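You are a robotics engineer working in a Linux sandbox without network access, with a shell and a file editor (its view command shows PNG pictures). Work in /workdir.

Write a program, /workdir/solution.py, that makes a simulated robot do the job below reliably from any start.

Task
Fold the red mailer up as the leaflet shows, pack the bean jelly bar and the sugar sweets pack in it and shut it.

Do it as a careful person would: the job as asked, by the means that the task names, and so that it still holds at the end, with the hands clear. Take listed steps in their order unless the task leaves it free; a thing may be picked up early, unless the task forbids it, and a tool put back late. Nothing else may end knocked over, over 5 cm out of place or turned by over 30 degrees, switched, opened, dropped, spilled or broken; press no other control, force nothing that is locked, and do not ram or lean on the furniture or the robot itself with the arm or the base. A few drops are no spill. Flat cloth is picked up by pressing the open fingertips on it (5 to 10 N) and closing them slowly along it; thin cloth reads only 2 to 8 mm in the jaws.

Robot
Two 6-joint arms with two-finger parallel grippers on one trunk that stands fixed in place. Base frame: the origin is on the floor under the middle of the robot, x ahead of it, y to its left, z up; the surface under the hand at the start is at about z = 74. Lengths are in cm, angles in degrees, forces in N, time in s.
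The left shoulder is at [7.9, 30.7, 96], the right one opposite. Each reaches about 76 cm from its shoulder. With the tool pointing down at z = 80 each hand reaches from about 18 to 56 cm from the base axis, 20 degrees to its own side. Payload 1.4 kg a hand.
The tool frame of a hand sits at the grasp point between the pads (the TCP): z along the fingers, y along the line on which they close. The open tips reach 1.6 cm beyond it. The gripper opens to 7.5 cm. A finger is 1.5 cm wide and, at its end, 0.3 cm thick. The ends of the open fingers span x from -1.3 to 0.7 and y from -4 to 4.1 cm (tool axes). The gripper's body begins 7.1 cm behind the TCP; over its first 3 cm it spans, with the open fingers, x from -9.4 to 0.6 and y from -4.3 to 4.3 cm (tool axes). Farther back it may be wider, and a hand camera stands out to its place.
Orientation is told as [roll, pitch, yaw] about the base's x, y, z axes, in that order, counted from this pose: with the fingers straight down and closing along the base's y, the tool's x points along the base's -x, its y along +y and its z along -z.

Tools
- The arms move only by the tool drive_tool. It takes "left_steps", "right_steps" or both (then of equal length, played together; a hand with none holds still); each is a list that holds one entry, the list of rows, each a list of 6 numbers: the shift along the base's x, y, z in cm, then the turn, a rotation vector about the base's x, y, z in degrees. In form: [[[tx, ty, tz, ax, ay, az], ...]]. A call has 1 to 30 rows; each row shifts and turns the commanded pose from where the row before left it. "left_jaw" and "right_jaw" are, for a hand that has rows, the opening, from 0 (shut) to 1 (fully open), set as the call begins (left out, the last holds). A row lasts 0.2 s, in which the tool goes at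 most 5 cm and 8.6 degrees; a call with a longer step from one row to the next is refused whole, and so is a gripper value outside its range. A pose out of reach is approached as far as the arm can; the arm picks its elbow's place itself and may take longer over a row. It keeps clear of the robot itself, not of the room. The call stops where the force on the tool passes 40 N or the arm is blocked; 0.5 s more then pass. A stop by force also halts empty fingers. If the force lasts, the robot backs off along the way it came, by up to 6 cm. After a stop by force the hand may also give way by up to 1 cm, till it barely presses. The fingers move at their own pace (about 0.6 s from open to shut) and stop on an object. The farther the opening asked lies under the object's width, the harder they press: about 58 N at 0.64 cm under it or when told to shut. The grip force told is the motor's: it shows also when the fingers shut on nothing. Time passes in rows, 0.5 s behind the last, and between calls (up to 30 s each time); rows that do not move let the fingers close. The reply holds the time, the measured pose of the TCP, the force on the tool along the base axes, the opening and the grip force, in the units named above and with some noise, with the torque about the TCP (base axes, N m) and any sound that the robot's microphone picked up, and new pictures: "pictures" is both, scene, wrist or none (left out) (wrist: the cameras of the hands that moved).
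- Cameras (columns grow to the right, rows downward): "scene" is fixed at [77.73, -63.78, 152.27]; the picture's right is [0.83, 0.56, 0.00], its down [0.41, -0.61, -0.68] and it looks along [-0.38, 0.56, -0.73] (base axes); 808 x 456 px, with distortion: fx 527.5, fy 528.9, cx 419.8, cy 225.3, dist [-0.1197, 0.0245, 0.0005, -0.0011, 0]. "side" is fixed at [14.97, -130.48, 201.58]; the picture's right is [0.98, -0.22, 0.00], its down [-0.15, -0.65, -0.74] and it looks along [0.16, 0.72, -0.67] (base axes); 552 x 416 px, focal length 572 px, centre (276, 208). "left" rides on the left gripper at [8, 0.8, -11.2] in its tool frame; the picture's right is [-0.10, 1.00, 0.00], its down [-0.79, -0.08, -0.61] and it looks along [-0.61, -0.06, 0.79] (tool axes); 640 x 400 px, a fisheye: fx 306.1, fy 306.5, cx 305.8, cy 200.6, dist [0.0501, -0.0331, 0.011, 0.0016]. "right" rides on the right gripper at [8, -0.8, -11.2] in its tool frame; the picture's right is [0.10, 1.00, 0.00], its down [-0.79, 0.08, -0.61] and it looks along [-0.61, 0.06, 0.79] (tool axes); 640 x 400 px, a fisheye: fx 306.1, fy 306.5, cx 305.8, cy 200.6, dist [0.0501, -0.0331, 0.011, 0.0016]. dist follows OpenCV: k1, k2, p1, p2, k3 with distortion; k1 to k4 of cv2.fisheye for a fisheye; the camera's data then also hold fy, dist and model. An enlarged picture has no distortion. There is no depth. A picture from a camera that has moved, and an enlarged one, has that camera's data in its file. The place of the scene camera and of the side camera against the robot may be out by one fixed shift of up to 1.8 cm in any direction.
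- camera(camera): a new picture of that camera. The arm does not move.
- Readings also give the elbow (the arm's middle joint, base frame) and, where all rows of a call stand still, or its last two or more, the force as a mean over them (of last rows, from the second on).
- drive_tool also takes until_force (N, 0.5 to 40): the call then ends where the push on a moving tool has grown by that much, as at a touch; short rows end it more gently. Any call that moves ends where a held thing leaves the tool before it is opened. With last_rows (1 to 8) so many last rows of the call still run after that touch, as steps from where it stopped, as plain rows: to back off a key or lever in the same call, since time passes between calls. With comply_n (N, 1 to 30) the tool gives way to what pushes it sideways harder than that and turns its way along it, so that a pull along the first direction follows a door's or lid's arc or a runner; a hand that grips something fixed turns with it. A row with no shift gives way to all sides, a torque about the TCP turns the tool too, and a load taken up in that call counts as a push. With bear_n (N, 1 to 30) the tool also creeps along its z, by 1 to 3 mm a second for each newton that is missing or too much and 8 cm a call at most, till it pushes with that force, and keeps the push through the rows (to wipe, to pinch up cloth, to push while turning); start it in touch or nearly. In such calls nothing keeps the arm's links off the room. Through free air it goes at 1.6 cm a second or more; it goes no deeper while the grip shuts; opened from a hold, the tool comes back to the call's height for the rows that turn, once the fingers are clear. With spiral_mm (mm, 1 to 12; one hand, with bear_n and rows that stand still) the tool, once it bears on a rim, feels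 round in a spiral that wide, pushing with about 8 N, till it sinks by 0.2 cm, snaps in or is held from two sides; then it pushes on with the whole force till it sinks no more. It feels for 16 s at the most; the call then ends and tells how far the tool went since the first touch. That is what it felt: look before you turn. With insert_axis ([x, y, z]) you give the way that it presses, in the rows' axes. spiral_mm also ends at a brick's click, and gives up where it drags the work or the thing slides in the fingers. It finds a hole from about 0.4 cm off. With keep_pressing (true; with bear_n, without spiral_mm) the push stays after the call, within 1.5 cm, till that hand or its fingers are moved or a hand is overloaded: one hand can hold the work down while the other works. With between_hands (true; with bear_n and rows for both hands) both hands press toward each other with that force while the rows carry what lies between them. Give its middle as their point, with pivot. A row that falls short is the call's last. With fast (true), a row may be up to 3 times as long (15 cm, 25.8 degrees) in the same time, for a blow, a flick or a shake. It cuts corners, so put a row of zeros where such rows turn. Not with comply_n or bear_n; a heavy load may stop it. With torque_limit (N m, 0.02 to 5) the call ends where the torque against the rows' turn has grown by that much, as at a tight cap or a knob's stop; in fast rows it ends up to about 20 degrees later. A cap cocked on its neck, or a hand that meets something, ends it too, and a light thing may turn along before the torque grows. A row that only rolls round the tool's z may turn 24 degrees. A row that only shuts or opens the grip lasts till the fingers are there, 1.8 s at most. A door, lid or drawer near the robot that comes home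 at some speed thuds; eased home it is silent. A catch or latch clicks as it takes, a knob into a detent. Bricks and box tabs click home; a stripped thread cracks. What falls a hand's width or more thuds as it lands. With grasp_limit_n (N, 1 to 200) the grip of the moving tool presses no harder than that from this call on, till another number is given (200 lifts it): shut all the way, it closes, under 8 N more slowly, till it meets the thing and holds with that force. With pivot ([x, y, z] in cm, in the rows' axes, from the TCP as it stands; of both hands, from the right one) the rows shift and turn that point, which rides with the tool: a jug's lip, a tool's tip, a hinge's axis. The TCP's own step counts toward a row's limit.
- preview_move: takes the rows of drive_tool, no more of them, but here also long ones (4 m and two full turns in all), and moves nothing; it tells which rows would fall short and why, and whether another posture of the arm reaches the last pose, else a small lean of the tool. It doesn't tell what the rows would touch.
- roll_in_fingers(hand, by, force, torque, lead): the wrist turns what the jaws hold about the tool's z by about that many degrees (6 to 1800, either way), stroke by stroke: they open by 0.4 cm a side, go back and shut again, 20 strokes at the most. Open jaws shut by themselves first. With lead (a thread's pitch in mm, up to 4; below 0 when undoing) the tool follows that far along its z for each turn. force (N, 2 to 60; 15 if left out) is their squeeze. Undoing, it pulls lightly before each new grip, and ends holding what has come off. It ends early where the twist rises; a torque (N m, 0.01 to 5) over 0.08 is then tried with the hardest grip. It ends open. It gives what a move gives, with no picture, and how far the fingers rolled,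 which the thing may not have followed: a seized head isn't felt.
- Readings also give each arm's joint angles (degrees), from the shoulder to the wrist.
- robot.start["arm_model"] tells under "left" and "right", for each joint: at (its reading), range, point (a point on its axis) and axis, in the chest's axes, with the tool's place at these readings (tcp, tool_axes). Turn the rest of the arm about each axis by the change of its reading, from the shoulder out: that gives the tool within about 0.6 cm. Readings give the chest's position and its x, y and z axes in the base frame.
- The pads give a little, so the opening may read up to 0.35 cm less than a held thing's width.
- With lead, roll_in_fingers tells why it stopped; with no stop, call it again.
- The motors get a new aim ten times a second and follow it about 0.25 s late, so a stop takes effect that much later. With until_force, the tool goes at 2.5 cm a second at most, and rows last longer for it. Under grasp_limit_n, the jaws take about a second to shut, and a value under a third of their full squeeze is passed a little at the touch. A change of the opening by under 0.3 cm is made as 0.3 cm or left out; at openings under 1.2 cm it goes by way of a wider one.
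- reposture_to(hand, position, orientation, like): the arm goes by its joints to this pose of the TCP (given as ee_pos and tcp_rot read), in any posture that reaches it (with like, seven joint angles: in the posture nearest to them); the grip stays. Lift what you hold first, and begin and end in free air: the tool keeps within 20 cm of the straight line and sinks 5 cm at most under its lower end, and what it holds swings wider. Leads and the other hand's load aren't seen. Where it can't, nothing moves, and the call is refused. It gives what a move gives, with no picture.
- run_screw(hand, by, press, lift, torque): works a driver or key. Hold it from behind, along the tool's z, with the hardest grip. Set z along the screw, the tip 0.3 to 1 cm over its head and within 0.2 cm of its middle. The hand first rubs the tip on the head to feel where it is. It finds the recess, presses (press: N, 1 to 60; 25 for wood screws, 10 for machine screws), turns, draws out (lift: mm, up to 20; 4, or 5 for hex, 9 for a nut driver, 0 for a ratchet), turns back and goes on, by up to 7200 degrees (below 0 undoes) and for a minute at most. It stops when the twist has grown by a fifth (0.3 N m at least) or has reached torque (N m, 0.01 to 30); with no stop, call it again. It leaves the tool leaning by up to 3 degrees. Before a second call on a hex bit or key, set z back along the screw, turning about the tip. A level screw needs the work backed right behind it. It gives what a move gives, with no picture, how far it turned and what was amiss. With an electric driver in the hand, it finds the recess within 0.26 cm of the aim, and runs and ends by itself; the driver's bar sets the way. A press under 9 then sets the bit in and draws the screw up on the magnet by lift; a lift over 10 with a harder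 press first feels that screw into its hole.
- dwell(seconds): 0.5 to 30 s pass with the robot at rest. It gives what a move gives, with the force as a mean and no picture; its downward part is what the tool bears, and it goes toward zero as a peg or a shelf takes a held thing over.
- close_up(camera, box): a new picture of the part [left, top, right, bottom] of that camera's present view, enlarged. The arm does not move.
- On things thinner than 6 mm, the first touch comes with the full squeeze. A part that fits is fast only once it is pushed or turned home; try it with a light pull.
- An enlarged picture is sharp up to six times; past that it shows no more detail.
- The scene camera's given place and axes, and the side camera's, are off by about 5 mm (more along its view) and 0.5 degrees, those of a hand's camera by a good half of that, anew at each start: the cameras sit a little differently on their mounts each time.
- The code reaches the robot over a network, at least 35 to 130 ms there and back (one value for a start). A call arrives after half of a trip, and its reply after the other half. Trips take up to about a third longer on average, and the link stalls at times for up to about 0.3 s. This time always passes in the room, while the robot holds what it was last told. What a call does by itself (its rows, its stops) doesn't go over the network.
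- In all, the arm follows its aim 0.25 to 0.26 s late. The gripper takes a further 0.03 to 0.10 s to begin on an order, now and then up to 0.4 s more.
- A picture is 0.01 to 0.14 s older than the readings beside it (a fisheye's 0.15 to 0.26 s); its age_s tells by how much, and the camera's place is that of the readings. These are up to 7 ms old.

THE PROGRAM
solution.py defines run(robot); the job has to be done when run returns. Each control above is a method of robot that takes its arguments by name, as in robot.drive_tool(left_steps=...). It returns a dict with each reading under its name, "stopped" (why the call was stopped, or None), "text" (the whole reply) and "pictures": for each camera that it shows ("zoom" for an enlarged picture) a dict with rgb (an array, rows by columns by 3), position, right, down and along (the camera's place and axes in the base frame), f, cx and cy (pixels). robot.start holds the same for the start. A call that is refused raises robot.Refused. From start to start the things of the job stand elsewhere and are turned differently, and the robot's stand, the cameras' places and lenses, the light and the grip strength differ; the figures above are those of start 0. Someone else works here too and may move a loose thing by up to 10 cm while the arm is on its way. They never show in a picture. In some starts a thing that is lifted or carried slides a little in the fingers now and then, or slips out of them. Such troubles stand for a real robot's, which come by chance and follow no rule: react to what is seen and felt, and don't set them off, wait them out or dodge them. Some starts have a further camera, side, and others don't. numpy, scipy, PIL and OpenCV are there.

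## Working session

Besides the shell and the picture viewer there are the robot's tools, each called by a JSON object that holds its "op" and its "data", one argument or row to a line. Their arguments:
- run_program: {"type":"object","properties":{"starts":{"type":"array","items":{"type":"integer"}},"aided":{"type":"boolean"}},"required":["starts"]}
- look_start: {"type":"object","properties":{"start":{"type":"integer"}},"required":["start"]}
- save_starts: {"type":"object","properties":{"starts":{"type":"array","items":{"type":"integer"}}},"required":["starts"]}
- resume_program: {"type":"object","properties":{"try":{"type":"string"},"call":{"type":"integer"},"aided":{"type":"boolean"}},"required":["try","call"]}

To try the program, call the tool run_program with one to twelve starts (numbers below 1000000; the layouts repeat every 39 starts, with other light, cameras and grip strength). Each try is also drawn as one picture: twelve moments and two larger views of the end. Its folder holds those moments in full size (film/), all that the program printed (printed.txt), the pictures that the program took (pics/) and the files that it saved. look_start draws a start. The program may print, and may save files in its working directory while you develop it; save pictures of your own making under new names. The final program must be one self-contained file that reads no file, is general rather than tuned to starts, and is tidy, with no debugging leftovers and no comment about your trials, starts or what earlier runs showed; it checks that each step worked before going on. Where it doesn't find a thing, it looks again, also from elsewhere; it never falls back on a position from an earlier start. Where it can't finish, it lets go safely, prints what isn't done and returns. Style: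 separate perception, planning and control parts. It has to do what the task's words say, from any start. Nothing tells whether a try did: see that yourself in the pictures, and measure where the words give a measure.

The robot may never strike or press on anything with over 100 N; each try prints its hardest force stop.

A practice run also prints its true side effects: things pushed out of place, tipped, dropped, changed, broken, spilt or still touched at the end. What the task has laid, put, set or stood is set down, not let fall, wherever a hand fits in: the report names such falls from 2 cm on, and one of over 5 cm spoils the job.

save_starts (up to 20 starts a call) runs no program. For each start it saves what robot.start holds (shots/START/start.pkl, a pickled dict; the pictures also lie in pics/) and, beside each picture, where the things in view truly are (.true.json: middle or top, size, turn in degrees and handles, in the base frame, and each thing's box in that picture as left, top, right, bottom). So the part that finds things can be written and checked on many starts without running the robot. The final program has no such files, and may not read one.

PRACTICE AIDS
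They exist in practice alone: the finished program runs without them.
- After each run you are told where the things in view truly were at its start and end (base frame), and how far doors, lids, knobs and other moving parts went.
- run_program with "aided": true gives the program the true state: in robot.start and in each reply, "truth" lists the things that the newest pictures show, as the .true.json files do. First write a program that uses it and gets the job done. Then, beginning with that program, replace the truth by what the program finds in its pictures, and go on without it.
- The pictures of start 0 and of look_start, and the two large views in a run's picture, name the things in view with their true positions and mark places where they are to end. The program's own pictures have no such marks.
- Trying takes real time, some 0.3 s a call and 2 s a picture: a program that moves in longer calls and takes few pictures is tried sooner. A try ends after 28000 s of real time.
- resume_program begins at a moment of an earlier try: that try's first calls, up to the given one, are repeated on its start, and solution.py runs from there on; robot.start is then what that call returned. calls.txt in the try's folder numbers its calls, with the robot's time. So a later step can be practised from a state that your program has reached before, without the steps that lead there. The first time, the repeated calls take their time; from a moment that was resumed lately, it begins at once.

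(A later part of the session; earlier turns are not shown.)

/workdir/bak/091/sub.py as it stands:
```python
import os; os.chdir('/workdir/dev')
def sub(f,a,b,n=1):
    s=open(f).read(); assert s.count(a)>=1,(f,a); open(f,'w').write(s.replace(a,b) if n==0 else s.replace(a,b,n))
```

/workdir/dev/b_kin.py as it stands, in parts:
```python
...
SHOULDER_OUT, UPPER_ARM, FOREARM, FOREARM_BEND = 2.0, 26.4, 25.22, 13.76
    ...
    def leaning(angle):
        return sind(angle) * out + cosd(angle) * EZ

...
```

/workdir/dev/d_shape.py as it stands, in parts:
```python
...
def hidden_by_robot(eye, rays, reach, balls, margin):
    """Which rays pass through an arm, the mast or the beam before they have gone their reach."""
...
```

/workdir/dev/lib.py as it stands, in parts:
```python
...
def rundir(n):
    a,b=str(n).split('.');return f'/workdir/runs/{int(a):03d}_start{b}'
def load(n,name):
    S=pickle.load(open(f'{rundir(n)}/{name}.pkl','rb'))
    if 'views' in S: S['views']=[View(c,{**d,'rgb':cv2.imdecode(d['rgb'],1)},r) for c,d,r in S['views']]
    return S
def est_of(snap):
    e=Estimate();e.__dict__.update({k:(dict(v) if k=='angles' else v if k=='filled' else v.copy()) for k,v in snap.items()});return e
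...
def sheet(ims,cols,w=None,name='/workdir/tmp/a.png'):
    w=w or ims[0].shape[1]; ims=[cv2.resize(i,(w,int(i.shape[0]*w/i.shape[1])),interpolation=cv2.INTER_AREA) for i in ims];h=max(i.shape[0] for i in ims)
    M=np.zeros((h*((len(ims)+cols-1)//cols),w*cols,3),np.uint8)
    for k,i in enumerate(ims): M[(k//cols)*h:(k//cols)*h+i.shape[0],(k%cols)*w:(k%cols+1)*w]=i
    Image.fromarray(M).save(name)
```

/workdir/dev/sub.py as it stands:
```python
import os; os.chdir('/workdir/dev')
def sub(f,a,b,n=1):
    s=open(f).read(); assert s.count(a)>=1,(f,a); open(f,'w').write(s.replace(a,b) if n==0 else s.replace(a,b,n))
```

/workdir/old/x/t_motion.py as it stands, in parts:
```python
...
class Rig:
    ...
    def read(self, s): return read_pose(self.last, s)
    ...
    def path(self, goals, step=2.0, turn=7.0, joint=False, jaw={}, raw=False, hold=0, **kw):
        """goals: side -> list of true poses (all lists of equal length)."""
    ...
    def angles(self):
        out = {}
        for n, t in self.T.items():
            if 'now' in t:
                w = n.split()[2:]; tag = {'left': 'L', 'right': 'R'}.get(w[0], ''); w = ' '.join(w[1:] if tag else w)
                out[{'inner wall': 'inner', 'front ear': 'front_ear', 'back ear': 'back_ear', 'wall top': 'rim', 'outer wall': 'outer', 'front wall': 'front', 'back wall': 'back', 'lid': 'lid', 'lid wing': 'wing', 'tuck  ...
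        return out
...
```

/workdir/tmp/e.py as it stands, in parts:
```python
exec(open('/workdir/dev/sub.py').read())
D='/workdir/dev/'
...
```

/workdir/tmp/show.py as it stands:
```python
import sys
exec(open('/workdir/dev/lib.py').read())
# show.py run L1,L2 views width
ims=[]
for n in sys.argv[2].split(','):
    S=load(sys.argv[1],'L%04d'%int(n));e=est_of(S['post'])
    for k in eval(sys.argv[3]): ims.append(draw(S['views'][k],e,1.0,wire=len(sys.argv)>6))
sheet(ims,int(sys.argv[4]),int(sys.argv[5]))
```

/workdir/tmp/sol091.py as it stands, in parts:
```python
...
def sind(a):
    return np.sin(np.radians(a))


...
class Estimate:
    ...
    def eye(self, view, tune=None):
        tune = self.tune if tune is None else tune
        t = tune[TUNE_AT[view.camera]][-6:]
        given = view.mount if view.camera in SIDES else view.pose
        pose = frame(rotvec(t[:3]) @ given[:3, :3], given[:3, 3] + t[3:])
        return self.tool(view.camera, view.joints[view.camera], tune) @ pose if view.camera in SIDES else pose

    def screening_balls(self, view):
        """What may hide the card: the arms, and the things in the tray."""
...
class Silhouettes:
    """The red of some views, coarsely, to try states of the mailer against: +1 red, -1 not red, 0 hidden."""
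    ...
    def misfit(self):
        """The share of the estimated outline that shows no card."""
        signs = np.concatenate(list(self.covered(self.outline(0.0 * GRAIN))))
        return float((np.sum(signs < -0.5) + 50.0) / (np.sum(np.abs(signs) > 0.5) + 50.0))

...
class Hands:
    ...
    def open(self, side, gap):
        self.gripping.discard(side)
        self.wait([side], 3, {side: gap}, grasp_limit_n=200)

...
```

View /workdir/tmp/a.png

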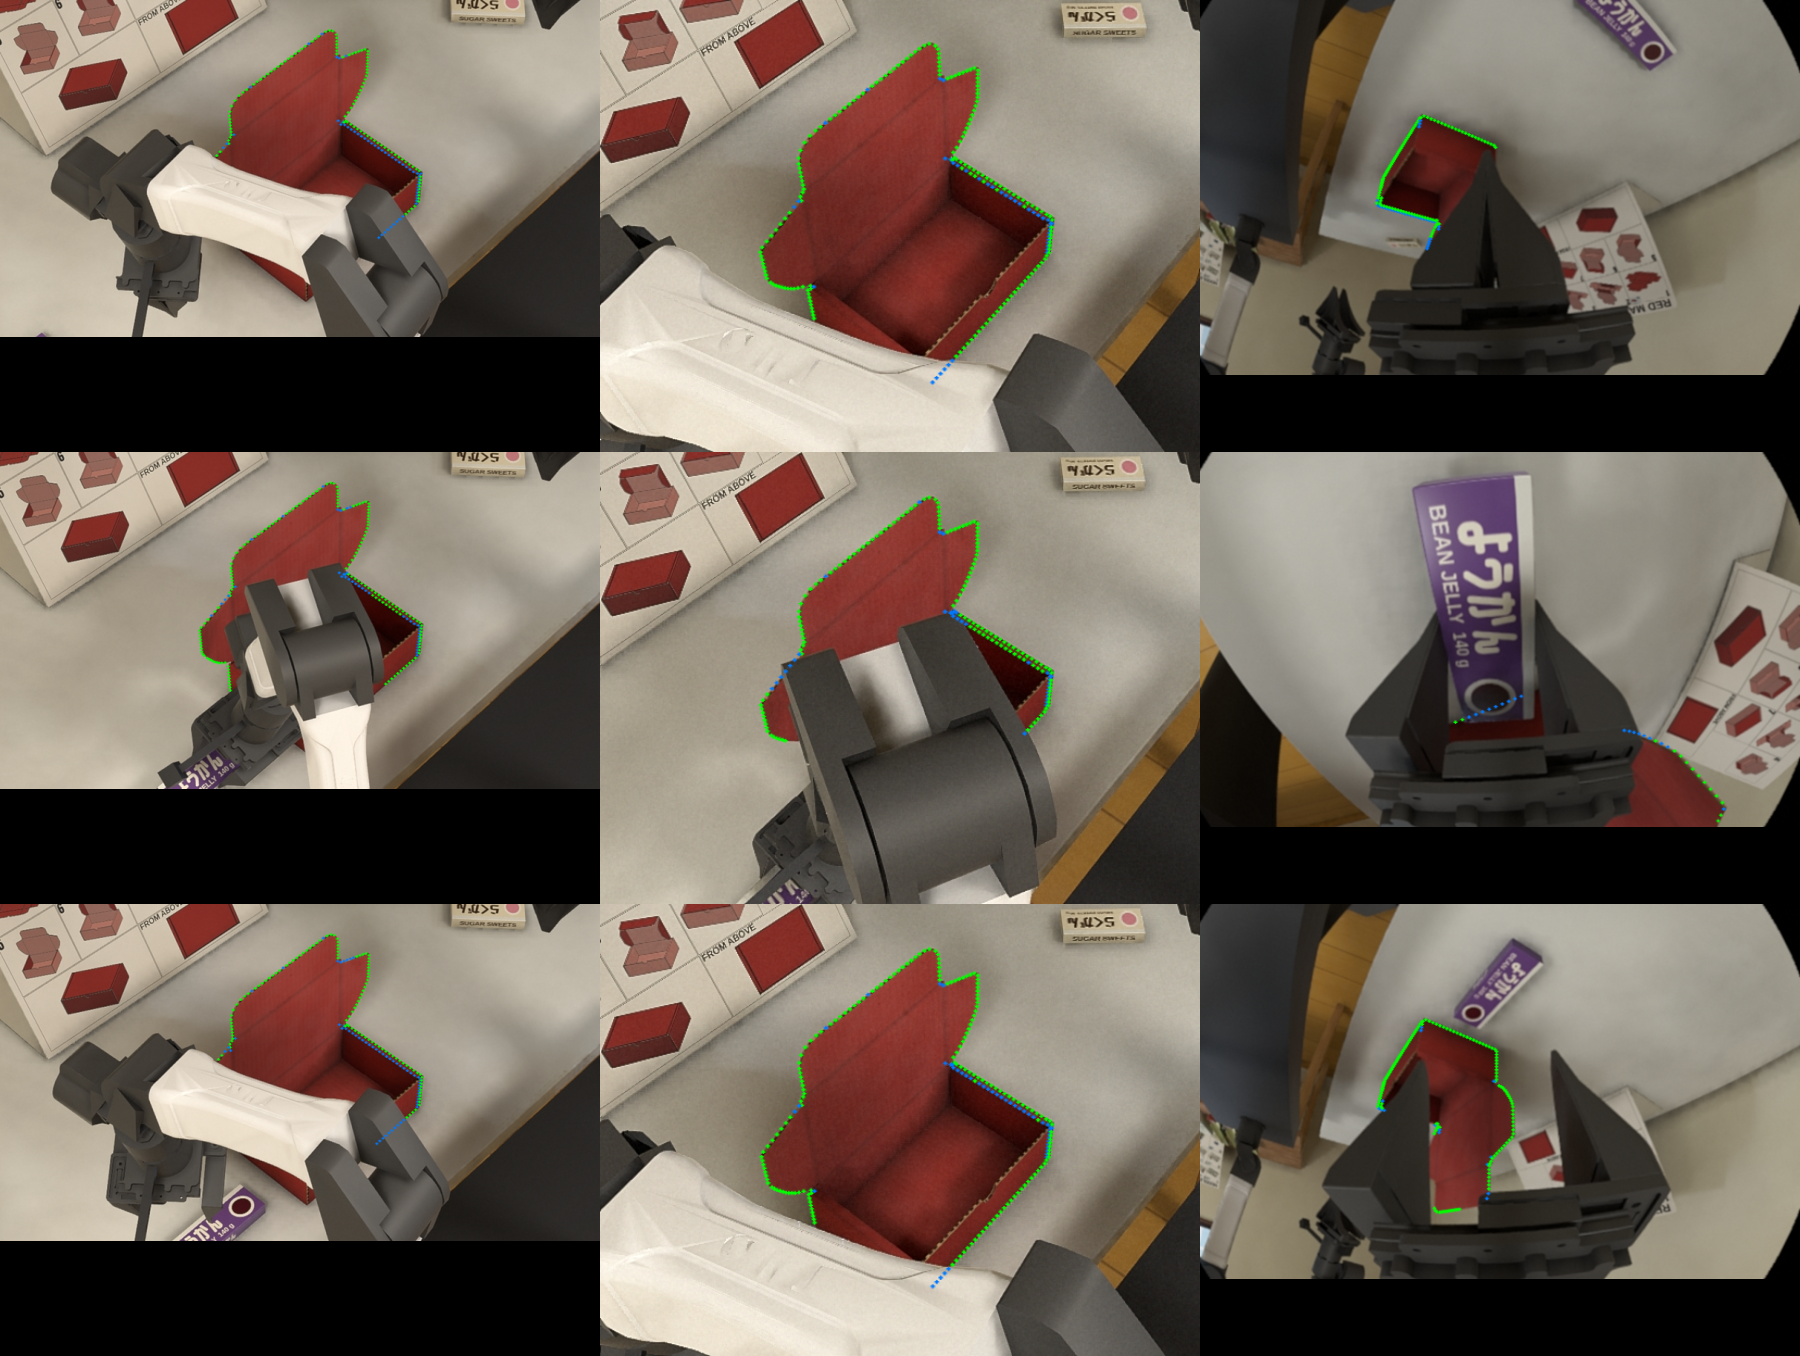

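```bash
cd /workdir; cat -n dev/b_kin.py | sed -n 30,81p; grep -n "def robot_balls" -A32 dev/*.py | cut -d- -f2- | head -80; grep -n "def screening_balls" -A14 dev/e_track.py; grep -n "def hidden_by_robot" -A14 dev/*.py | cut -c1-170; ls runs/091_start24 | grep '^S05'
```

```text
    30	    wrist = knuckle + WRIST_LINK * leaning(pitch)
    31	    z = cosd(q[4] - 90) * leaning(pitch) + s * sind(q[4] - 90) * across
    32	    x = rotvec(-s * q[5] * z) @ leaning(pitch + 90)
    33	    tool = frame(np.column_stack([x, np.cross(z, x), z]), wrist + HAND_LENGTH * z + HAND_CRANK * x)
    34	    return tool, np.array([shoulder, elbow, knuckle, wrist])
    35	
    36	
    37	def backward(side, tool):
    38	    """Joint angles for a tool pose, and how many degrees they stay inside their ranges (below 0: out of reach)."""
    39	    s = MIRROR[side]
    40	    x, z = tool[:3, 0], tool[:3, 2]
    41	    w = tool[:3, 3] - HAND_LENGTH * z - HAND_CRANK * x - ARM_ROOT[side]
    42	    azimuth = np.arctan2(w[1], w[0])
    43	    out = vec(np.cos(azimuth), np.sin(azimuth), 0.0)
    44	    across = vec(-out[1], out[0], 0.0)
    45	    pitch = np.arctan2(z @ out, z[2]) % (2 * np.pi)
    46	    swing = np.degrees(np.arcsin(np.clip(s * (z @ across), -1, 1)))
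    47	    r = np.hypot(w[0], w[1]) - SHOULDER_OUT - WRIST_LINK * np.sin(pitch)
    48	    h = w[2] - WRIST_LINK * np.cos(pitch)
    49	    span = np.hypot(r, h)
    50	    c = (span ** 2 - UPPER_ARM ** 2 - FOREARM ** 2) / (2 * UPPER_ARM * FOREARM)
    51	    bend = np.arccos(np.clip(c, -1, 1))
    52	    lean = np.arctan2(r, h) - np.arctan2(FOREARM * np.sin(bend), UPPER_ARM + FOREARM * np.cos(bend))
    53	    back = np.cos(pitch) * out - np.sin(pitch) * EZ
    54	    roll = np.degrees(np.arctan2(-s * (x @ np.cross(z, back)), x @ back))
    55	    q2, q3 = np.degrees(lean), np.degrees(bend) + FOREARM_BEND
    56	    q = vec(-s * np.degrees(azimuth), q2, q3, np.degrees(pitch) - q2 - q3, 90 + swing, roll)
    57	    slack = min(np.min(q - JOINT_RANGE[:, 0]), np.min(JOINT_RANGE[:, 1] - q),
    58	                5.0 * (UPPER_ARM + FOREARM - 0.3 - span))
    59	    return q, float(slack)
    60	
    61	
    62	def jacobian(side, q):
    63	    """Shift (cm) and turn (radians) of the tool for each radian of each joint."""
    64	    tool = forward(side, q)[0]
    65	    columns = []
    66	    for step in np.eye(6) * 0.01:
    67	        moved = forward(side, q + step)[0]
    68	        spin = moved[:3, :3] @ tool[:3, :3].T
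    69	        columns.append(np.r_[moved[:3, 3] - tool[:3, 3], spin[2, 1], spin[0, 2], spin[1, 0]])
    70	    return np.array(columns).T / np.radians(0.01)
    71	
    72	
    73	JOINT_STIFFNESS = vec(80.0, 80.0, 80.0, 10.0, 10.0, 10.0)
    74	TIP = vec(0.0, 0.0, 1.6)
    75	
    76	
    77	def joint_lead(side, q, force, point=TIP, moment=(0.0, 0.0, 0.0)):
    78	    """Degrees by which the aim of the soft joints must lead for a point of the tool to give a force and a moment."""
    79	    arm = forward(side, q)[0][:3, :3] @ point
    80	    torque = jacobian(side, q).T @ np.r_[force, np.cross(arm, force) + moment] / 100.0
    81	    return np.degrees(torque / JOINT_STIFFNESS)
dev/d_shape.py:21:def robot_balls(side, tool, gap):
22-    """The balls of a hand and its arm: fingers, gripper, wrist, forearm, upper arm."""
23-    fingers = np.vstack([(FINGER_BALLS + [0, gap / 2, 0, 0]) * [1, s, 1, 1] for s in (1, -1)])
24-    hand = np.vstack([fingers, BODY_BALLS])
25-    hand[:, :3] = apply(tool, hand[:, :3])
26-    shoulder, elbow, knuckle, wrist = forward(side, backward(side, tool)[0])[1]
27-    motor = unit(np.cross(np.cross(EZ, wrist - ARM_ROOT[side]), knuckle - wrist))
28-    arm = [[*(wrist + motor * d), 3.4] for d in (3.0, 6.0)] + [[*(knuckle + motor * 4.0), 4.0]]
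29-    for a, b, count, radius in ((wrist, knuckle, 2, 3.6), (knuckle, elbow, 7, 4.2), (elbow, shoulder, 6, 4.8)):
30-        arm += [[*(a + (b - a) * k / count), radius] for k in range(count)]
31-    return np.vstack([hand, arm])
32-
33-
34-def ball_gap(a, b):
35-    d = np.linalg.norm(a[:, None, :3] - b[None, :, :3], axis=2)
36-    return float(np.min(d - a[:, None, 3] - b[None, :, 3]))
37-
38-
39-def box_gap(balls, low, high):
40-    outside = np.maximum(np.maximum(low - balls[:, :3], balls[:, :3] - high), 0.0)
41-    return float(np.min(np.linalg.norm(outside, axis=1) - balls[:, 3]))
42-
43-
44-def trunk_gap(balls):
45-    """Room between a hand with its wrist and the robot's own beam and mast."""
46-    near = balls[:HAND.stop + 6]
47-    return min(box_gap(near, *BEAM) - 1.0, ball_gap(near, MAST))
48-
49-
50-def panel_borders(outline):
51-    """Half planes (nx, ny, offset) that bound a panel."""
52-    hull = cv2.convexHull(outline.astype(np.float32)).reshape(-1, 2).astype(float)
53-    along = np.roll(hull, -1, 0) - hull
107:    def screening_balls(self, view):
108-        """What may hide the card: the arms, and the things in the tray."""
109-        balls = [[*apply(self.pose, (x, y, 0.8)), 2.0] for x in np.arange(-6.0, 6.1, 2.0)
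110-                 for y in np.arange(-4.0, 5.0, 2.9) if self.filled]
111-        for side in SIDES:
112-            own = robot_balls(side, self.tool(side, view.joints[side]), view.gaps[side])
113-            balls.append(own[:HAND.stop - 5] if side == view.camera else own)
114-        return np.vstack(balls)
115-
116-    def eye_twists(self, view):
117-        """Turn (radians) and shift of a camera for a unit of each of its errors."""
118-        back = inverse(self.eye(view))
119-        twists = np.zeros((6, TUNES))
120-        for k in range(TUNES)[TUNE_AT[view.camera]]:
121-            D = (self.eye(view, self.tune + 0.01 * np.eye(TUNES)[k]) @ back - np.eye(4)) / 0.01
dev/d_shape.py:89:def hidden_by_robot(eye, rays, reach, balls, margin):
dev/d_shape.py-90-    """Which rays pass through an arm, the mast or the beam before they have gone their reach."""
dev/d_shape.py-91-    balls = np.vstack([balls, MAST])
dev/d_shape.py-92-    towards = balls[:, :3] - eye
dev/d_shape.py-93-    t = rays @ towards.T
dev/d_shape.py-94-    miss = np.sum(towards ** 2, axis=1) - t ** 2
dev/d_shape.py-95-    hidden = np.any((miss < (balls[:, 3] + margin) ** 2) & (t > 0) & (t < reach[:, None] + balls[:, 3]), axis=1)
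dev/d_shape.py-96-    steps = np.where(np.abs(rays) < 1e-9, 1e-9, rays)
dev/d_shape.py-97-    a, b = (BEAM[0] - margin - eye) / steps, (BEAM[1] + margin - eye) / steps
dev/d_shape.py-98-    enter, leave = np.minimum(a, b).max(1), np.maximum(a, b).min(1)
dev/d_shape.py-99-    return hidden | ((enter < leave) & (enter > 0) & (enter < reach))
S0537.pkl
S0562.pkl
S0575.pkl
S0589.pkl
```

```bash
cd /workdir; grep -n "def item_grip" -B45 -A95 dev/f_plan.py | cut -c1-140
```

```text
119-            shares = [random.uniform(0.2, 0.8)] if attempt % 3 == 0 else random.uniform((0, 0.6), (0.4, 1))
120-            vias = []
121-            for share in shares:
122-                via = blend(blend(start, goal.pose, share), parked(self.side).pose, random.uniform(0, 1) ** 2)
123-                shift = random.normal((0.0, MIRROR[self.side], 1.5), 1.0) * (1.5 + attempt / 40)
124-                vias.append(frame(None, shift) @ via)
125-            short = self.shortfall([start, *vias, goal.pose], least)
126-            if short < least:
127-                best, least = vias, short
128-        return [Goal(via) for via in best] + [goal]
129-
130-
131-def slack_of(estimate, side, goals):
132-    """The degrees that the joints have to spare at some goals; less where the hand comes near the trunk."""
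133-    return min(min(estimate.joints_for(side, goal.pose)[1], 4.0 * trunk_gap(robot_balls(side, goal.pose, OPENING)))
134-               for goal in goals)
135-
136-
137-def pose_error(pose, target):
138-    """How far, and by how many degrees, a pose on the table is off a target."""
139-    return np.linalg.norm(pose[:2, 3] - target[:2, 3]), abs(wrap(heading(pose[:3, 0]) - heading(target[:3, 0])))
140-
141-
142-# -- the things to pack
143-def nearer_hand(pose):
144-    return "left" if pose[1, 3] > 0.0 else "right"
145-
146-
147-def in_the_way(item, pose, blank):
148-    """Whether an item lies where the blank is going to be drawn, turned and folded."""
149-    points = item.outline(pose)
150-    if np.min(np.hypot(points[:, 0] - 38.5, points[:, 1])) < 32.0:
151-        return True
152-    centres = drag_centres(blank)
153-    return any(np.min(beyond_panel(name, apply(inverse(blank), points - centre + centres[0]))) < 2.0
154-               for centre in centres for name in NAMES)
155-
156-
157-def spot_aside(item, side, blank):
158-    """A place for an item, lengthwise before a shoulder and clear of the blank."""
159-    spots = [flat_pose(x, y * MIRROR[side], TABLE, 180.0 * (side == "right"))
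160-             for y in (39.0, 43.0, 47.0) for x in (44.0, 49.0, 39.0)]
161-    return next((spot for spot in spots if not in_the_way(item, spot, blank)), spots[-2])
162-
163-
164:def item_grip(pose, side, lean):
165-    return Stage(pose, side).goal((0.0, 0.0, 0.45), (-lean, 0.0, -1.0), EX)
166-
167-
168-def best_grip(estimate, side, pose, most):
169-    """The item's pose, or its pose turned end for end, and the lean at which it is reached best; None if too far."""
170-    grips = [(turned, lean) for turned in (pose, nudged(pose, 0.0, 0.0, 180.0)) for lean in np.arange(0.0, most, 0.15)]
171-    slacks = [slack_of(estimate, side, item_grip(turned, side, lean).from_behind(5.0)) for turned, lean in grips]
172-    best = max(range(len(grips)), key=lambda k: min(slacks[k], 12.0) - grips[k][1])
173-    return grips[best] if slacks[best] > 5.0 else None
174-
175-
176-def rake_route(estimate, side, item, pose):
177-    """The open fingertips set down behind an item that is too far to grip, and draw it nearer."""
178-    centre, across = pose[:3, 3], pose[:3, 1]
179-    inward = across * np.sign(across @ (ARM_ROOT[side] - centre))
180-    routes = []
181-    for lean in (0.3, 0.5, 0.7, 0.9, 1.1):
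182-        R = tool_axes(-lean * inward - EZ, inward)
183-        behind = centre - inward * (item.size[1] / 2 + 1.3 + 1.6 * lean) + 0.7 * EZ
184-        goal = Goal(frame(R, behind - R @ TIP))
185-        routes.append([goal.shifted(4.0 * EZ + 2.0 * inward), goal.raised(2.0), goal,
186-                       goal.shifted(10.0 * inward).giving(1.5 * inward), goal.shifted(9.0 * inward),
187-                       goal.shifted(9.0 * inward + 5.0 * EZ)])
188-    return max(routes, key=lambda route: min(slack_of(estimate, side, route), 8.0))
189-
190-
191-def bed_in_tray(pose, item, landing=False):
192-    """Where an item is laid, or first comes down. The bar goes under the upright lid, so its hand leans forward."""
193-    y, tilt = (3.8, 24.0) if item is BAR else (-2.4, -1.0) if landing else (-0.8, 3.0)
194-    return pose @ frame(None, (0.0, y, CARD)) @ turn_about(vec(0.0, -item.size[1] / 2, 0.0), EX * tilt)
195-
196-
197-def packing_route(pose, side, item, lean):
198-    """Low beside the tray, up, over its side wall, down, and back, which leaves room for the tuck flap in front."""
199-    goal, stage = item_grip(bed_in_tray(pose, item, True), side, lean), Stage(pose, side)
200-    shifts = (22.0, -4.0, 1.5), (21.0, -4.0, 7.8), (0.0, -4.0, 7.8), (0.0, -2.8 * (item is BAR), 7.2), (0.0, 0.0, 0.6)
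201-    return ([goal.shifted(stage.axes @ shift) for shift in shifts]
202-            + [item_grip(bed_in_tray(pose, item), side, lean).raised(0.6)])
203-
204-
205-# -- the flat blank
206-def drag_centres(pose):
207-    """The way of the blank's pivot to the turning spot; it first comes nearer, away from what stands behind it."""
208-    start = apply(pose, PIVOT)
209-    nearer = start - EX * np.clip(apply(pose, OUTLINE)[:, 0].max() - TURNING_ROOM, 0.0, 20.0)
210-    return [*np.linspace(start, nearer, 3, endpoint=False), *np.linspace(nearer, TURNING_SPOT, 6)]
211-
212-
213-def drag_stroke(pose, target):
214-    """Places of the blank's pivot and turns about it for the next stroke towards a target pose."""
215-    start, end = apply(pose, PIVOT), apply(target, PIVOT)
216-    turn = wrap(heading(target[:3, 0]) - heading(pose[:3, 0]))
217-    turn += np.clip(turn, -DRAG_PLAY, DRAG_PLAY)
218-    shares = np.linspace(0.0, 1.0, 9)
219-    if abs(turn) > 25.0 and np.linalg.norm(start - TURNING_SPOT) > 3.0:
220-        return drag_centres(pose), 0.0 * shares
221-    if abs(turn) > 62.0:
222-        return list(np.linspace(start, TURNING_SPOT, 9)), np.sign(turn) * 60.0 * (shares - 0.5)
223-    return [start + (end - start) * max(2.0 * s - 1.0, 0.0) for s in shares], turn * (shares - 0.5)
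224-
225-
226-def lined_up(pose, target):
227-    shift, turn = pose_error(pose, target)
228-    return shift < 2.0 and turn < 4.5
229-
230-
231-def nearer_beam(pose, target):
232-    """How much nearer to the robot's beam the blank's side flap will rise than it would at a target pose."""
233-    here, there = (apply(panel_frames(p, {"floor": 28.0})["innerL"], (-INNER_END, -6.05, 0.0)) for p in (pose, target))
234-    return there[0] - here[0]
235-
236-
237-def drag_route(estimate, side, centres, turns):
238-    """Shut fingertips press on the blank, as far from its pivot as there is card, and take it along."""
239-    arms = [MIRROR[side] * (rotvec(EZ * turn) @ EY) for turn in turns]
240-    radii = np.arange(19.0, 5.0, -1.0)
241-    flat = apply(inverse(estimate.pose), centres[0] + np.outer(radii, arms[0]))
242-    radius = radii[np.argmax(np.min([beyond_panel(name, flat) for name in NAMES], axis=0) < -1.3)]
243-    spots = [centre + radius * arm for centre, arm in zip(centres, arms)]
244-    pulls = [0.6 * DRAG_FORCE * unit(b - a) for a, b in zip(spots, spots[1:])]
245-    routes = []
246-    for lean in (0.3, 0.5, 0.7):
247-        goals = [Stage(flat_pose(*spot, -90.0), side).goal(NOTHING, (-lean, lean - 0.2, -1.0), (0.8, -0.6, 0.0))
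248-                 for spot in spots]
249-        routes.append([goals[0], goals[0].giving(-DRAG_FORCE * EZ)]
250-                      + [goal.giving(pull - DRAG_FORCE * EZ) for goal, pull in zip(goals, pulls[:1] + pulls)])
251-    return max(routes, key=lambda route: min(slack_of(estimate, side, route), 10.0))
252-
253-
254-# -- creases
255-def set_after(angle):
256-    """The angle that a crease springs back to from a bend."""
257-    return float(np.interp(angle, *CREASE_SET))
258-
259-
```

```bash
cd /workdir; sed -n 1,28p dev/b_kin.py; sed -n 1,20p dev/d_shape.py; cat > tmp/balls.py <<'E'
import sys
exec(open('/workdir/dev/lib.py').read())
ims=[]
for spec in sys.argv[1:]:
    run,n,ks=spec.split(':')
    S=load(run,'L%04d'%int(n));e=est_of(S['post'])
    for k in ks.split(','):
        v=S['views'][int(k)];eye=e.eye(v)
        g=np.stack(np.meshgrid(np.arange(0,v.width,2),np.arange(0,v.height,2)),-1)
        rays=v.rays(g)@eye[:3,:3].T
        h=hidden_by_robot(eye[:3,3],rays,np.full(len(rays),300.),e.screening_balls(v),0.3).reshape(g.shape[:2])
        h=cv2.resize(h.astype(np.uint8),(v.width,v.height),interpolation=cv2.INTER_NEAREST)
        im=v.rgb.copy();cs,_=cv2.findContours(h,cv2.RETR_LIST,cv2.CHAIN_APPROX_NONE);cv2.drawContours(im,cs,-1,(0,255,0),1)
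        ims.append(im)
sheet(ims,3,600)
E
python3 tmp/balls.py 91.24:553:0,1,2,3,4 91.24:537:0
```

```text
# ----------------------------------------------------------------------------
# The arms: kinematics and shape
# ----------------------------------------------------------------------------
MIRROR = {"left": 1.0, "right": -1.0}
ARM_ROOT = {"left": vec(6.0, 30.0, 96.0), "right": vec(6.0, -30.0, 96.0)}
SHOULDER_OUT, UPPER_ARM, FOREARM, FOREARM_BEND = 2.0, 26.4, 25.22, 13.76
WRIST_LINK, HAND_LENGTH, HAND_CRANK = 7.4, 16.63, 4.4
JOINT_RANGE = np.array([[-148, 173], [-88, 118], [2, 175], [-88, 88], [2, 178], [-118, 118]], float)


def read_joints(reply, side):
    return np.delete(np.array(reply[side + "_joint angles"], float), 2)


def forward(side, q):
    """Tool pose and the points shoulder, elbow, end of forearm and wrist for six joint angles."""
    s = MIRROR[side]
    out = vec(cosd(q[0]), -s * sind(q[0]), 0.0)
    across = np.cross(EZ, out)

    def leaning(angle):
        return sind(angle) * out + cosd(angle) * EZ

    shoulder = ARM_ROOT[side] + SHOULDER_OUT * out
    elbow = shoulder + UPPER_ARM * leaning(q[1])
    knuckle = elbow + FOREARM * leaning(q[1] + q[2] - FOREARM_BEND)


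# ----------------------------------------------------------------------------
# Shapes for keeping clear: the arms as balls (x, y, z, radius), the card as flat panels
# ----------------------------------------------------------------------------
FINGER_BALLS = np.array([
    [0.0, 0.15, 1.1, 0.55], [-0.1, 0.25, 0.0, 0.65], [-1.3, 0.25, -0.2, 0.6], [-0.1, 0.45, -1.5, 0.7],
    [-1.4, 0.45, -1.6, 0.7], [-2.7, 0.45, -1.7, 0.7], [-0.3, 0.7, -3.2, 0.9], [-2.2, 0.7, -3.3, 0.9],
    [-4.0, 0.7, -3.4, 0.9], [-0.6, 1.1, -5.2, 1.2], [-3.0, 1.1, -5.2, 1.2], [-5.5, 1.1, -5.2, 1.2],
    [-8.2, 1.1, -6.2, 1.2]])
BODY_BALLS = np.array(
    [[x, y, -8.0, 1.5] for x in (-0.8, -3.2, -5.6, -8.0) for y in (-2.9, 0.0, 2.9)]
    + [[-4.4, 0.0, z, 3.1] for z in (-11.0, -14.0, -17.0, -19.0)]
    + [[x, 0.0, -12.0, 1.4] for x in (0.0, 2.0, 4.0, 6.0)] + [[8.6, 0.0, -12.0, 2.4]])
FINGERS = slice(0, 2 * len(FINGER_BALLS))
HAND = slice(0, 2 * len(FINGER_BALLS) + len(BODY_BALLS))
BEAM = vec(-8.0, -43.5, 80.0), vec(15.0, 43.5, 86.0)
MAST = np.array([[0.0, 0.0, z, 3.5] for z in range(87, 135, 3)])
```

View /workdir/tmp/a.png

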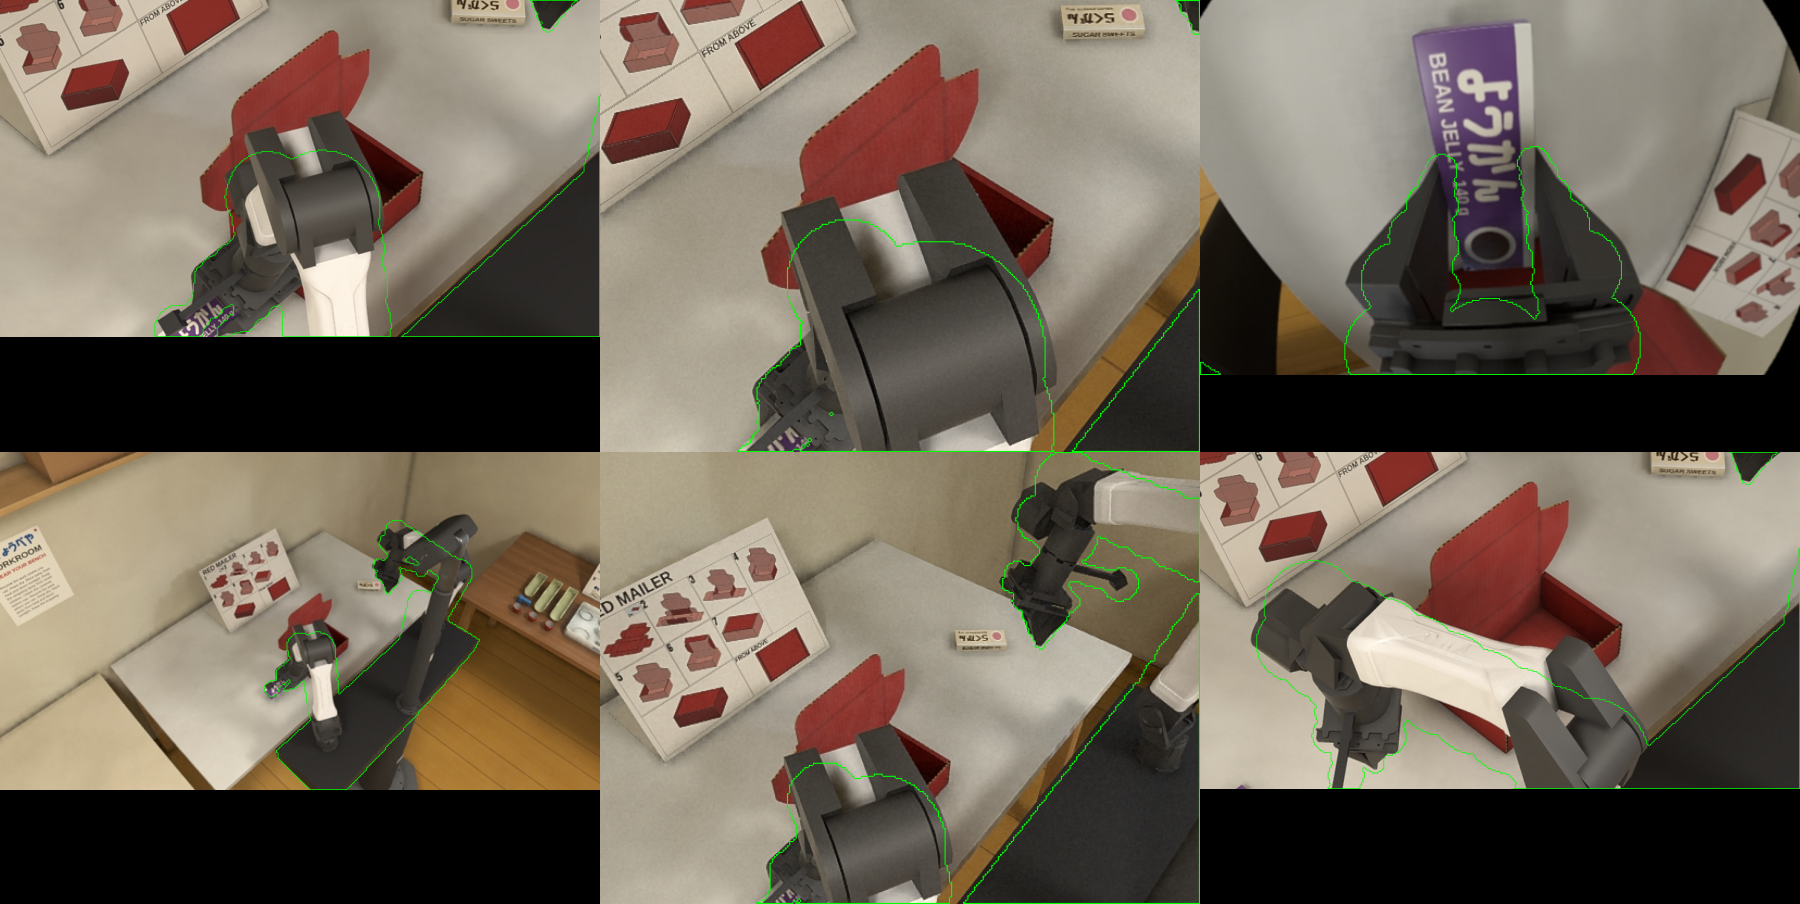

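```bash
cd /workdir/dev; grep -n "forward(.*\[1\]" *.py; sed -n 28,29p b_kin.py; python3 - <<'E'
exec(open('/workdir/dev/sub.py').read())
sub('b_kin.py','"""Tool pose and the points shoulder, elbow, end of forearm and wrist for six joint angles."""','"""Tool pose and the points shoulder, elbow, crook and end of the forearm, and wrist for six joint angles."""')
sub('b_kin.py',"    knuckle = elbow + FOREARM * leaning(q[1] + q[2] - FOREARM_BEND)\n","    crook = elbow + FOREARM * sind(FOREARM_BEND) * leaning(q[1] + q[2] - 90.0)\n    knuckle = elbow + FOREARM * leaning(q[1] + q[2] - FOREARM_BEND)\n")
sub('b_kin.py',"np.array([shoulder, elbow, knuckle, wrist])","np.array([shoulder, elbow, crook, knuckle, wrist])")
sub('d_shape.py',"shoulder, elbow, knuckle, wrist = forward","shoulder, elbow, crook, knuckle, wrist = forward")
sub('d_shape.py',"""    for a, b, count, radius in ((wrist, knuckle, 2, 3.6), (knuckle, elbow, 7, 4.2), (elbow, shoulder, 6, 4.8)):
""","""    for a, b, count, radius in ((wrist, knuckle, 2, 3.6), (knuckle, crook, 7, 4.2), (crook, elbow, 2, 4.8),
                                (elbow, shoulder, 6, 4.8)):
""")
E
cd ..; python3 tmp/balls.py 91.24:553:0,1,3,4 91.24:537:0,1
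```

```text
d_shape.py:26:    shoulder, elbow, knuckle, wrist = forward(side, backward(side, tool)[0])[1]
e_track.py:98:        return q, min(slack, backward(side, forward(side, q)[0])[1], q[2] - FOREARM_BEND - 10.0)
    knuckle = elbow + FOREARM * leaning(q[1] + q[2] - FOREARM_BEND)
    pitch = q[1] + q[2] + q[3]
```

View /workdir/tmp/a.png

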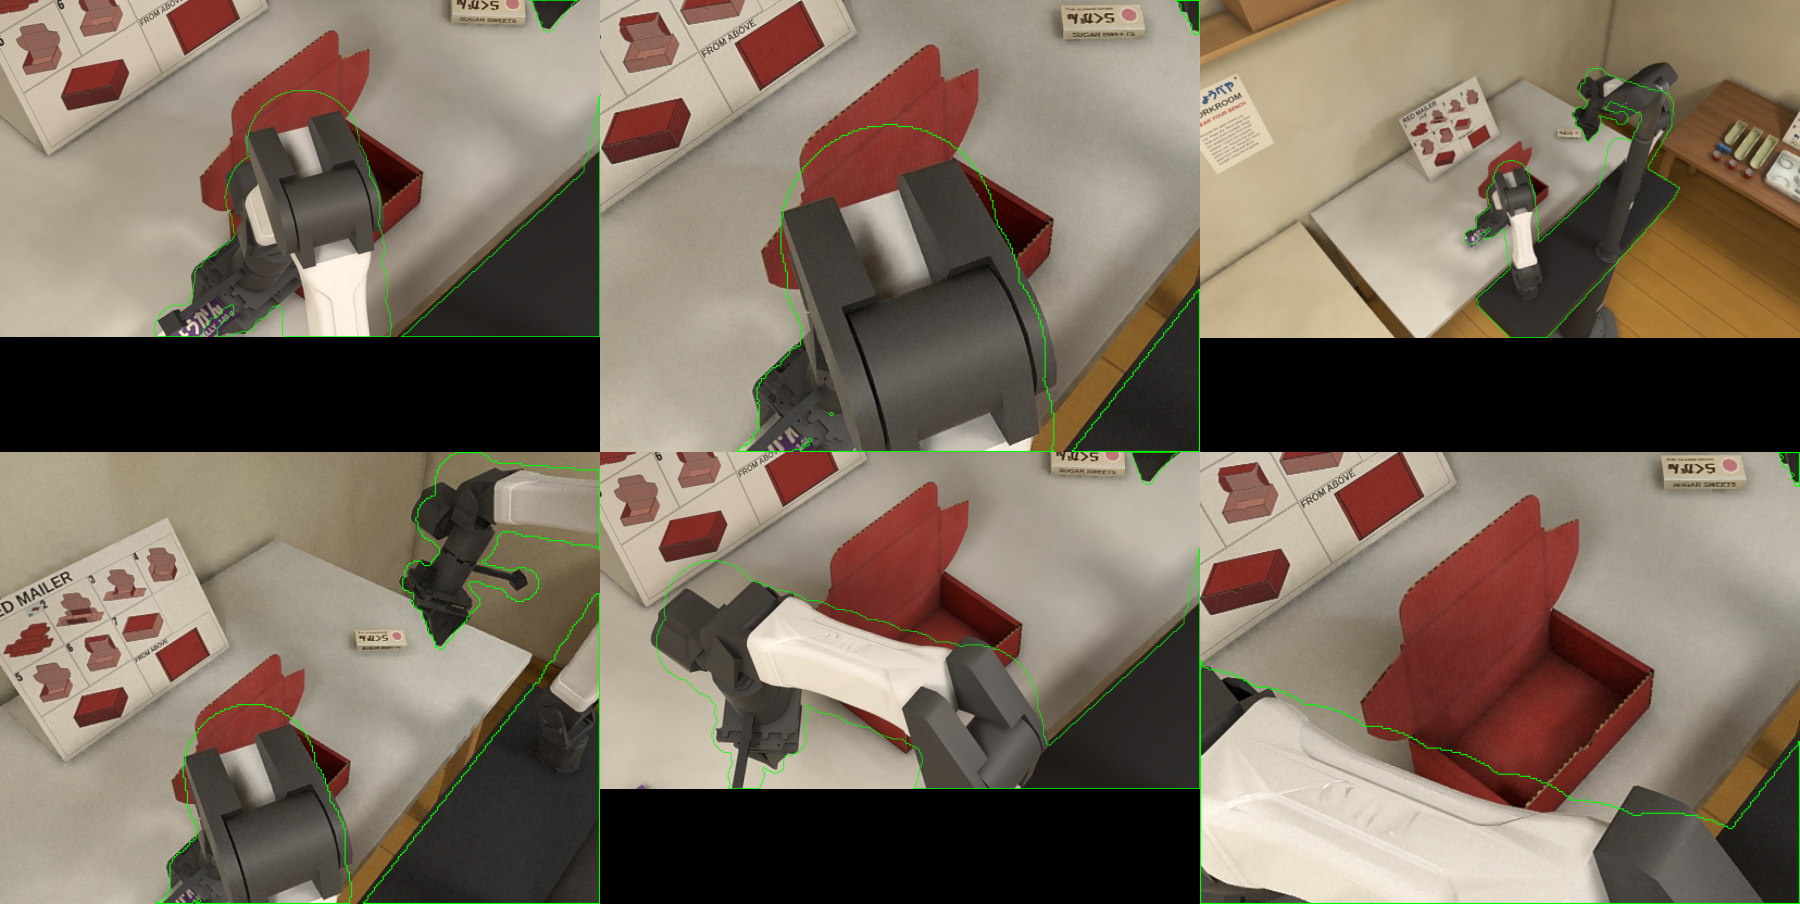

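```bash
cd /workdir; cat > tmp/mis.py <<'E'
import sys
exec(open('/workdir/dev/lib.py').read())
for r in sys.argv[1:]:
    out=[]
    for f in sorted(glob.glob(rundir(r)+'/L*.pkl')):
        n=os.path.basename(f)[:-4]
        S=load(r,n)
        if S['kind']!='look' or not S['views']: continue
        e=est_of(S['post']);vs=S['views']
        m=Silhouettes(e,vs).misfit()
        nos=[v for v in vs if v.camera!='side']
        out.append((round(m,2),round(Silhouettes(e,nos).misfit(),2),n,S['at'][:24]))
    out.sort(key=lambda o:-max(o[:2]));print(r,len(out),out[:3],flush=True)
E
python3 tmp/mis.py 91.24 91.23 91.16 91.21 91.19 91.1; cat dev/z_hook.py | sed -n 1,186p | grep -n "peek" | cut -c1-200
```

```text
91.24 68 [(0.13, 0.16, 'L0553', 'lay_in:2166<logged:2461<'), (0.11, 0.14, 'L0605', 'lay_in:2166<logged:2461<'), (0.1, 0.12, 'L0737', 'come_to:1672<lower_lid:2')]
91.23 64 [(0.08, 0.16, 'L0658', 'come_to:1672<grip_card:1'), (0.1, 0.14, 'L0577', 'lay_in:2166<logged:2461<'), (0.08, 0.09, 'L0603', 'lay_in:2166<logged:2461<')]
91.16 58 [(0.09, 0.12, 'L0513', 'lay_in:2166<logged:2461<'), (0.09, 0.12, 'L0553', 'come_to:1672<grip_card:1'), (0.07, 0.1, 'L0594', 'come_to:1672<grip_card:1')]
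91.21 68 [(0.13, 0.18, 'L0588', 'lay_in:2166<logged:2461<'), (0.07, 0.12, 'L0673', 'come_to:1672<grip_card:1'), (0.09, 0.09, 'L0612', 'lay_in:2166<logged:2461<')]
91.19 63 [(0.12, 0.17, 'L0562', 'lay_in:2166<logged:2461<'), (0.08, 0.14, 'L0643', 'come_to:1672<grip_card:1'), (0.07, 0.09, 'L0574', 'lay_in:2177<logged:2461<')]
91.1 60 [(0.11, 0.14, 'L0526', 'lay_in:2166<logged:2461<'), (0.1, 0.14, 'L0604', 'come_to:1672<grip_card:1'), (0.07, 0.11, 'L0548', 'lay_in:2166<logged:2461<')]
159:def peek(job, tag, side=None, goal=None, cams=('scene', 'side', 'right', 'left'), box=None):
164:    P, A, roll = true_state(SPY.since(n0), job.estimate); told = job.__dict__.setdefault('peeked', {})
171:OPT['peek'] = (); OPT['cams'] = ('scene', 'side')
176:    if f and f.f_code.co_name in OPT['peek']:
179:        peek(job, f'{f.f_code.co_name}:{f.f_lineno} g{self.gap(side)} at{np.round(tip, 1).tolist()}', side, goal, [side if c == 'own' else c for c in OPT['cams']])
```

```bash
cd /workdir; python3 - <<'E'
exec(open('/workdir/dev/lib.py').read())
import pickle
for n in ('I0565','I0578','I0592'):
    S=pickle.load(open('/workdir/runs/091_start24/%s.pkl'%n,'rb'));print(n,{k:(type(v).__name__) for k,v in S.items()})
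E
sed -n '/^ *5[6-9][0-9] /p' runs/091_start24/calls.txt | cut -c1-200 | tr '\n' ';'; ls runs/091_start24/film; python3 tmp/show.py 91.24 562,575 '[0,1,2]' 3 600
```

```text
I0565 {'item': 'str', 'prior': 'dict', 'views': 'list', 'centre': 'ndarray', 'reach': 'float', 'level': 'float', 'truth': 'dict'}
I0578 {'item': 'str', 'prior': 'dict', 'views': 'list', 'centre': 'ndarray', 'reach': 'float', 'level': 'float', 'truth': 'dict'}
I0592 {'item': 'str', 'prior': 'dict', 'views': 'list', 'centre': 'ndarray', 'reach': 'float', 'level': 'float', 'truth': 'dict'}
560 1062.2 s close_up;561 1062.3 s camera;562 1062.4 s camera;563 1063.1 s camera;564 1066.8 s drive_tool;565 1066.9 s camera;566 1069.3 s drive_tool;567 1070.3 s drive_tool;568 1071.1 s drive_tool;569 1072.2 s drive_tool;570 1073.6 s drive_tool;571 1076.6 s drive_tool;572 1076.7 s close_up;573 1076.8 s close_up;574 1076.9 s camera;575 1077.0 s camera;576 1077.8 s camera;577 1081.5 s drive_tool;578 1081.5 s camera;579 1084.0 s drive_tool;580 1085.0 s drive_tool;581 1085.8 s drive_tool;582 1087.0 s drive_tool;583 1088.3 s drive_tool;584 1091.3 s drive_tool;585 1092.3 s drive_tool;586 1092.3 s close_up;587 1092.5 s close_up;588 1092.5 s camera;589 1092.7 s camera;590 1093.4 s camera;591 1097.1 s drive_tool;592 1097.2 s camera;593 1099.7 s drive_tool;594 1100.6 s drive_tool;595 1101.6 s drive_tool;596 1105.4 s drive_tool;597 1106.4 s drive_tool;598 1108.0 s drive_tool;599 1108.1 s close_up;00_0s.png
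01_29s.png
02_76s.png
03_116s.png
04_191s.png
05_300s.png
06_549s.png
07_762s.png
08_941s.png
09_1051s.png
10_1191s.png
11_1383s.png
```

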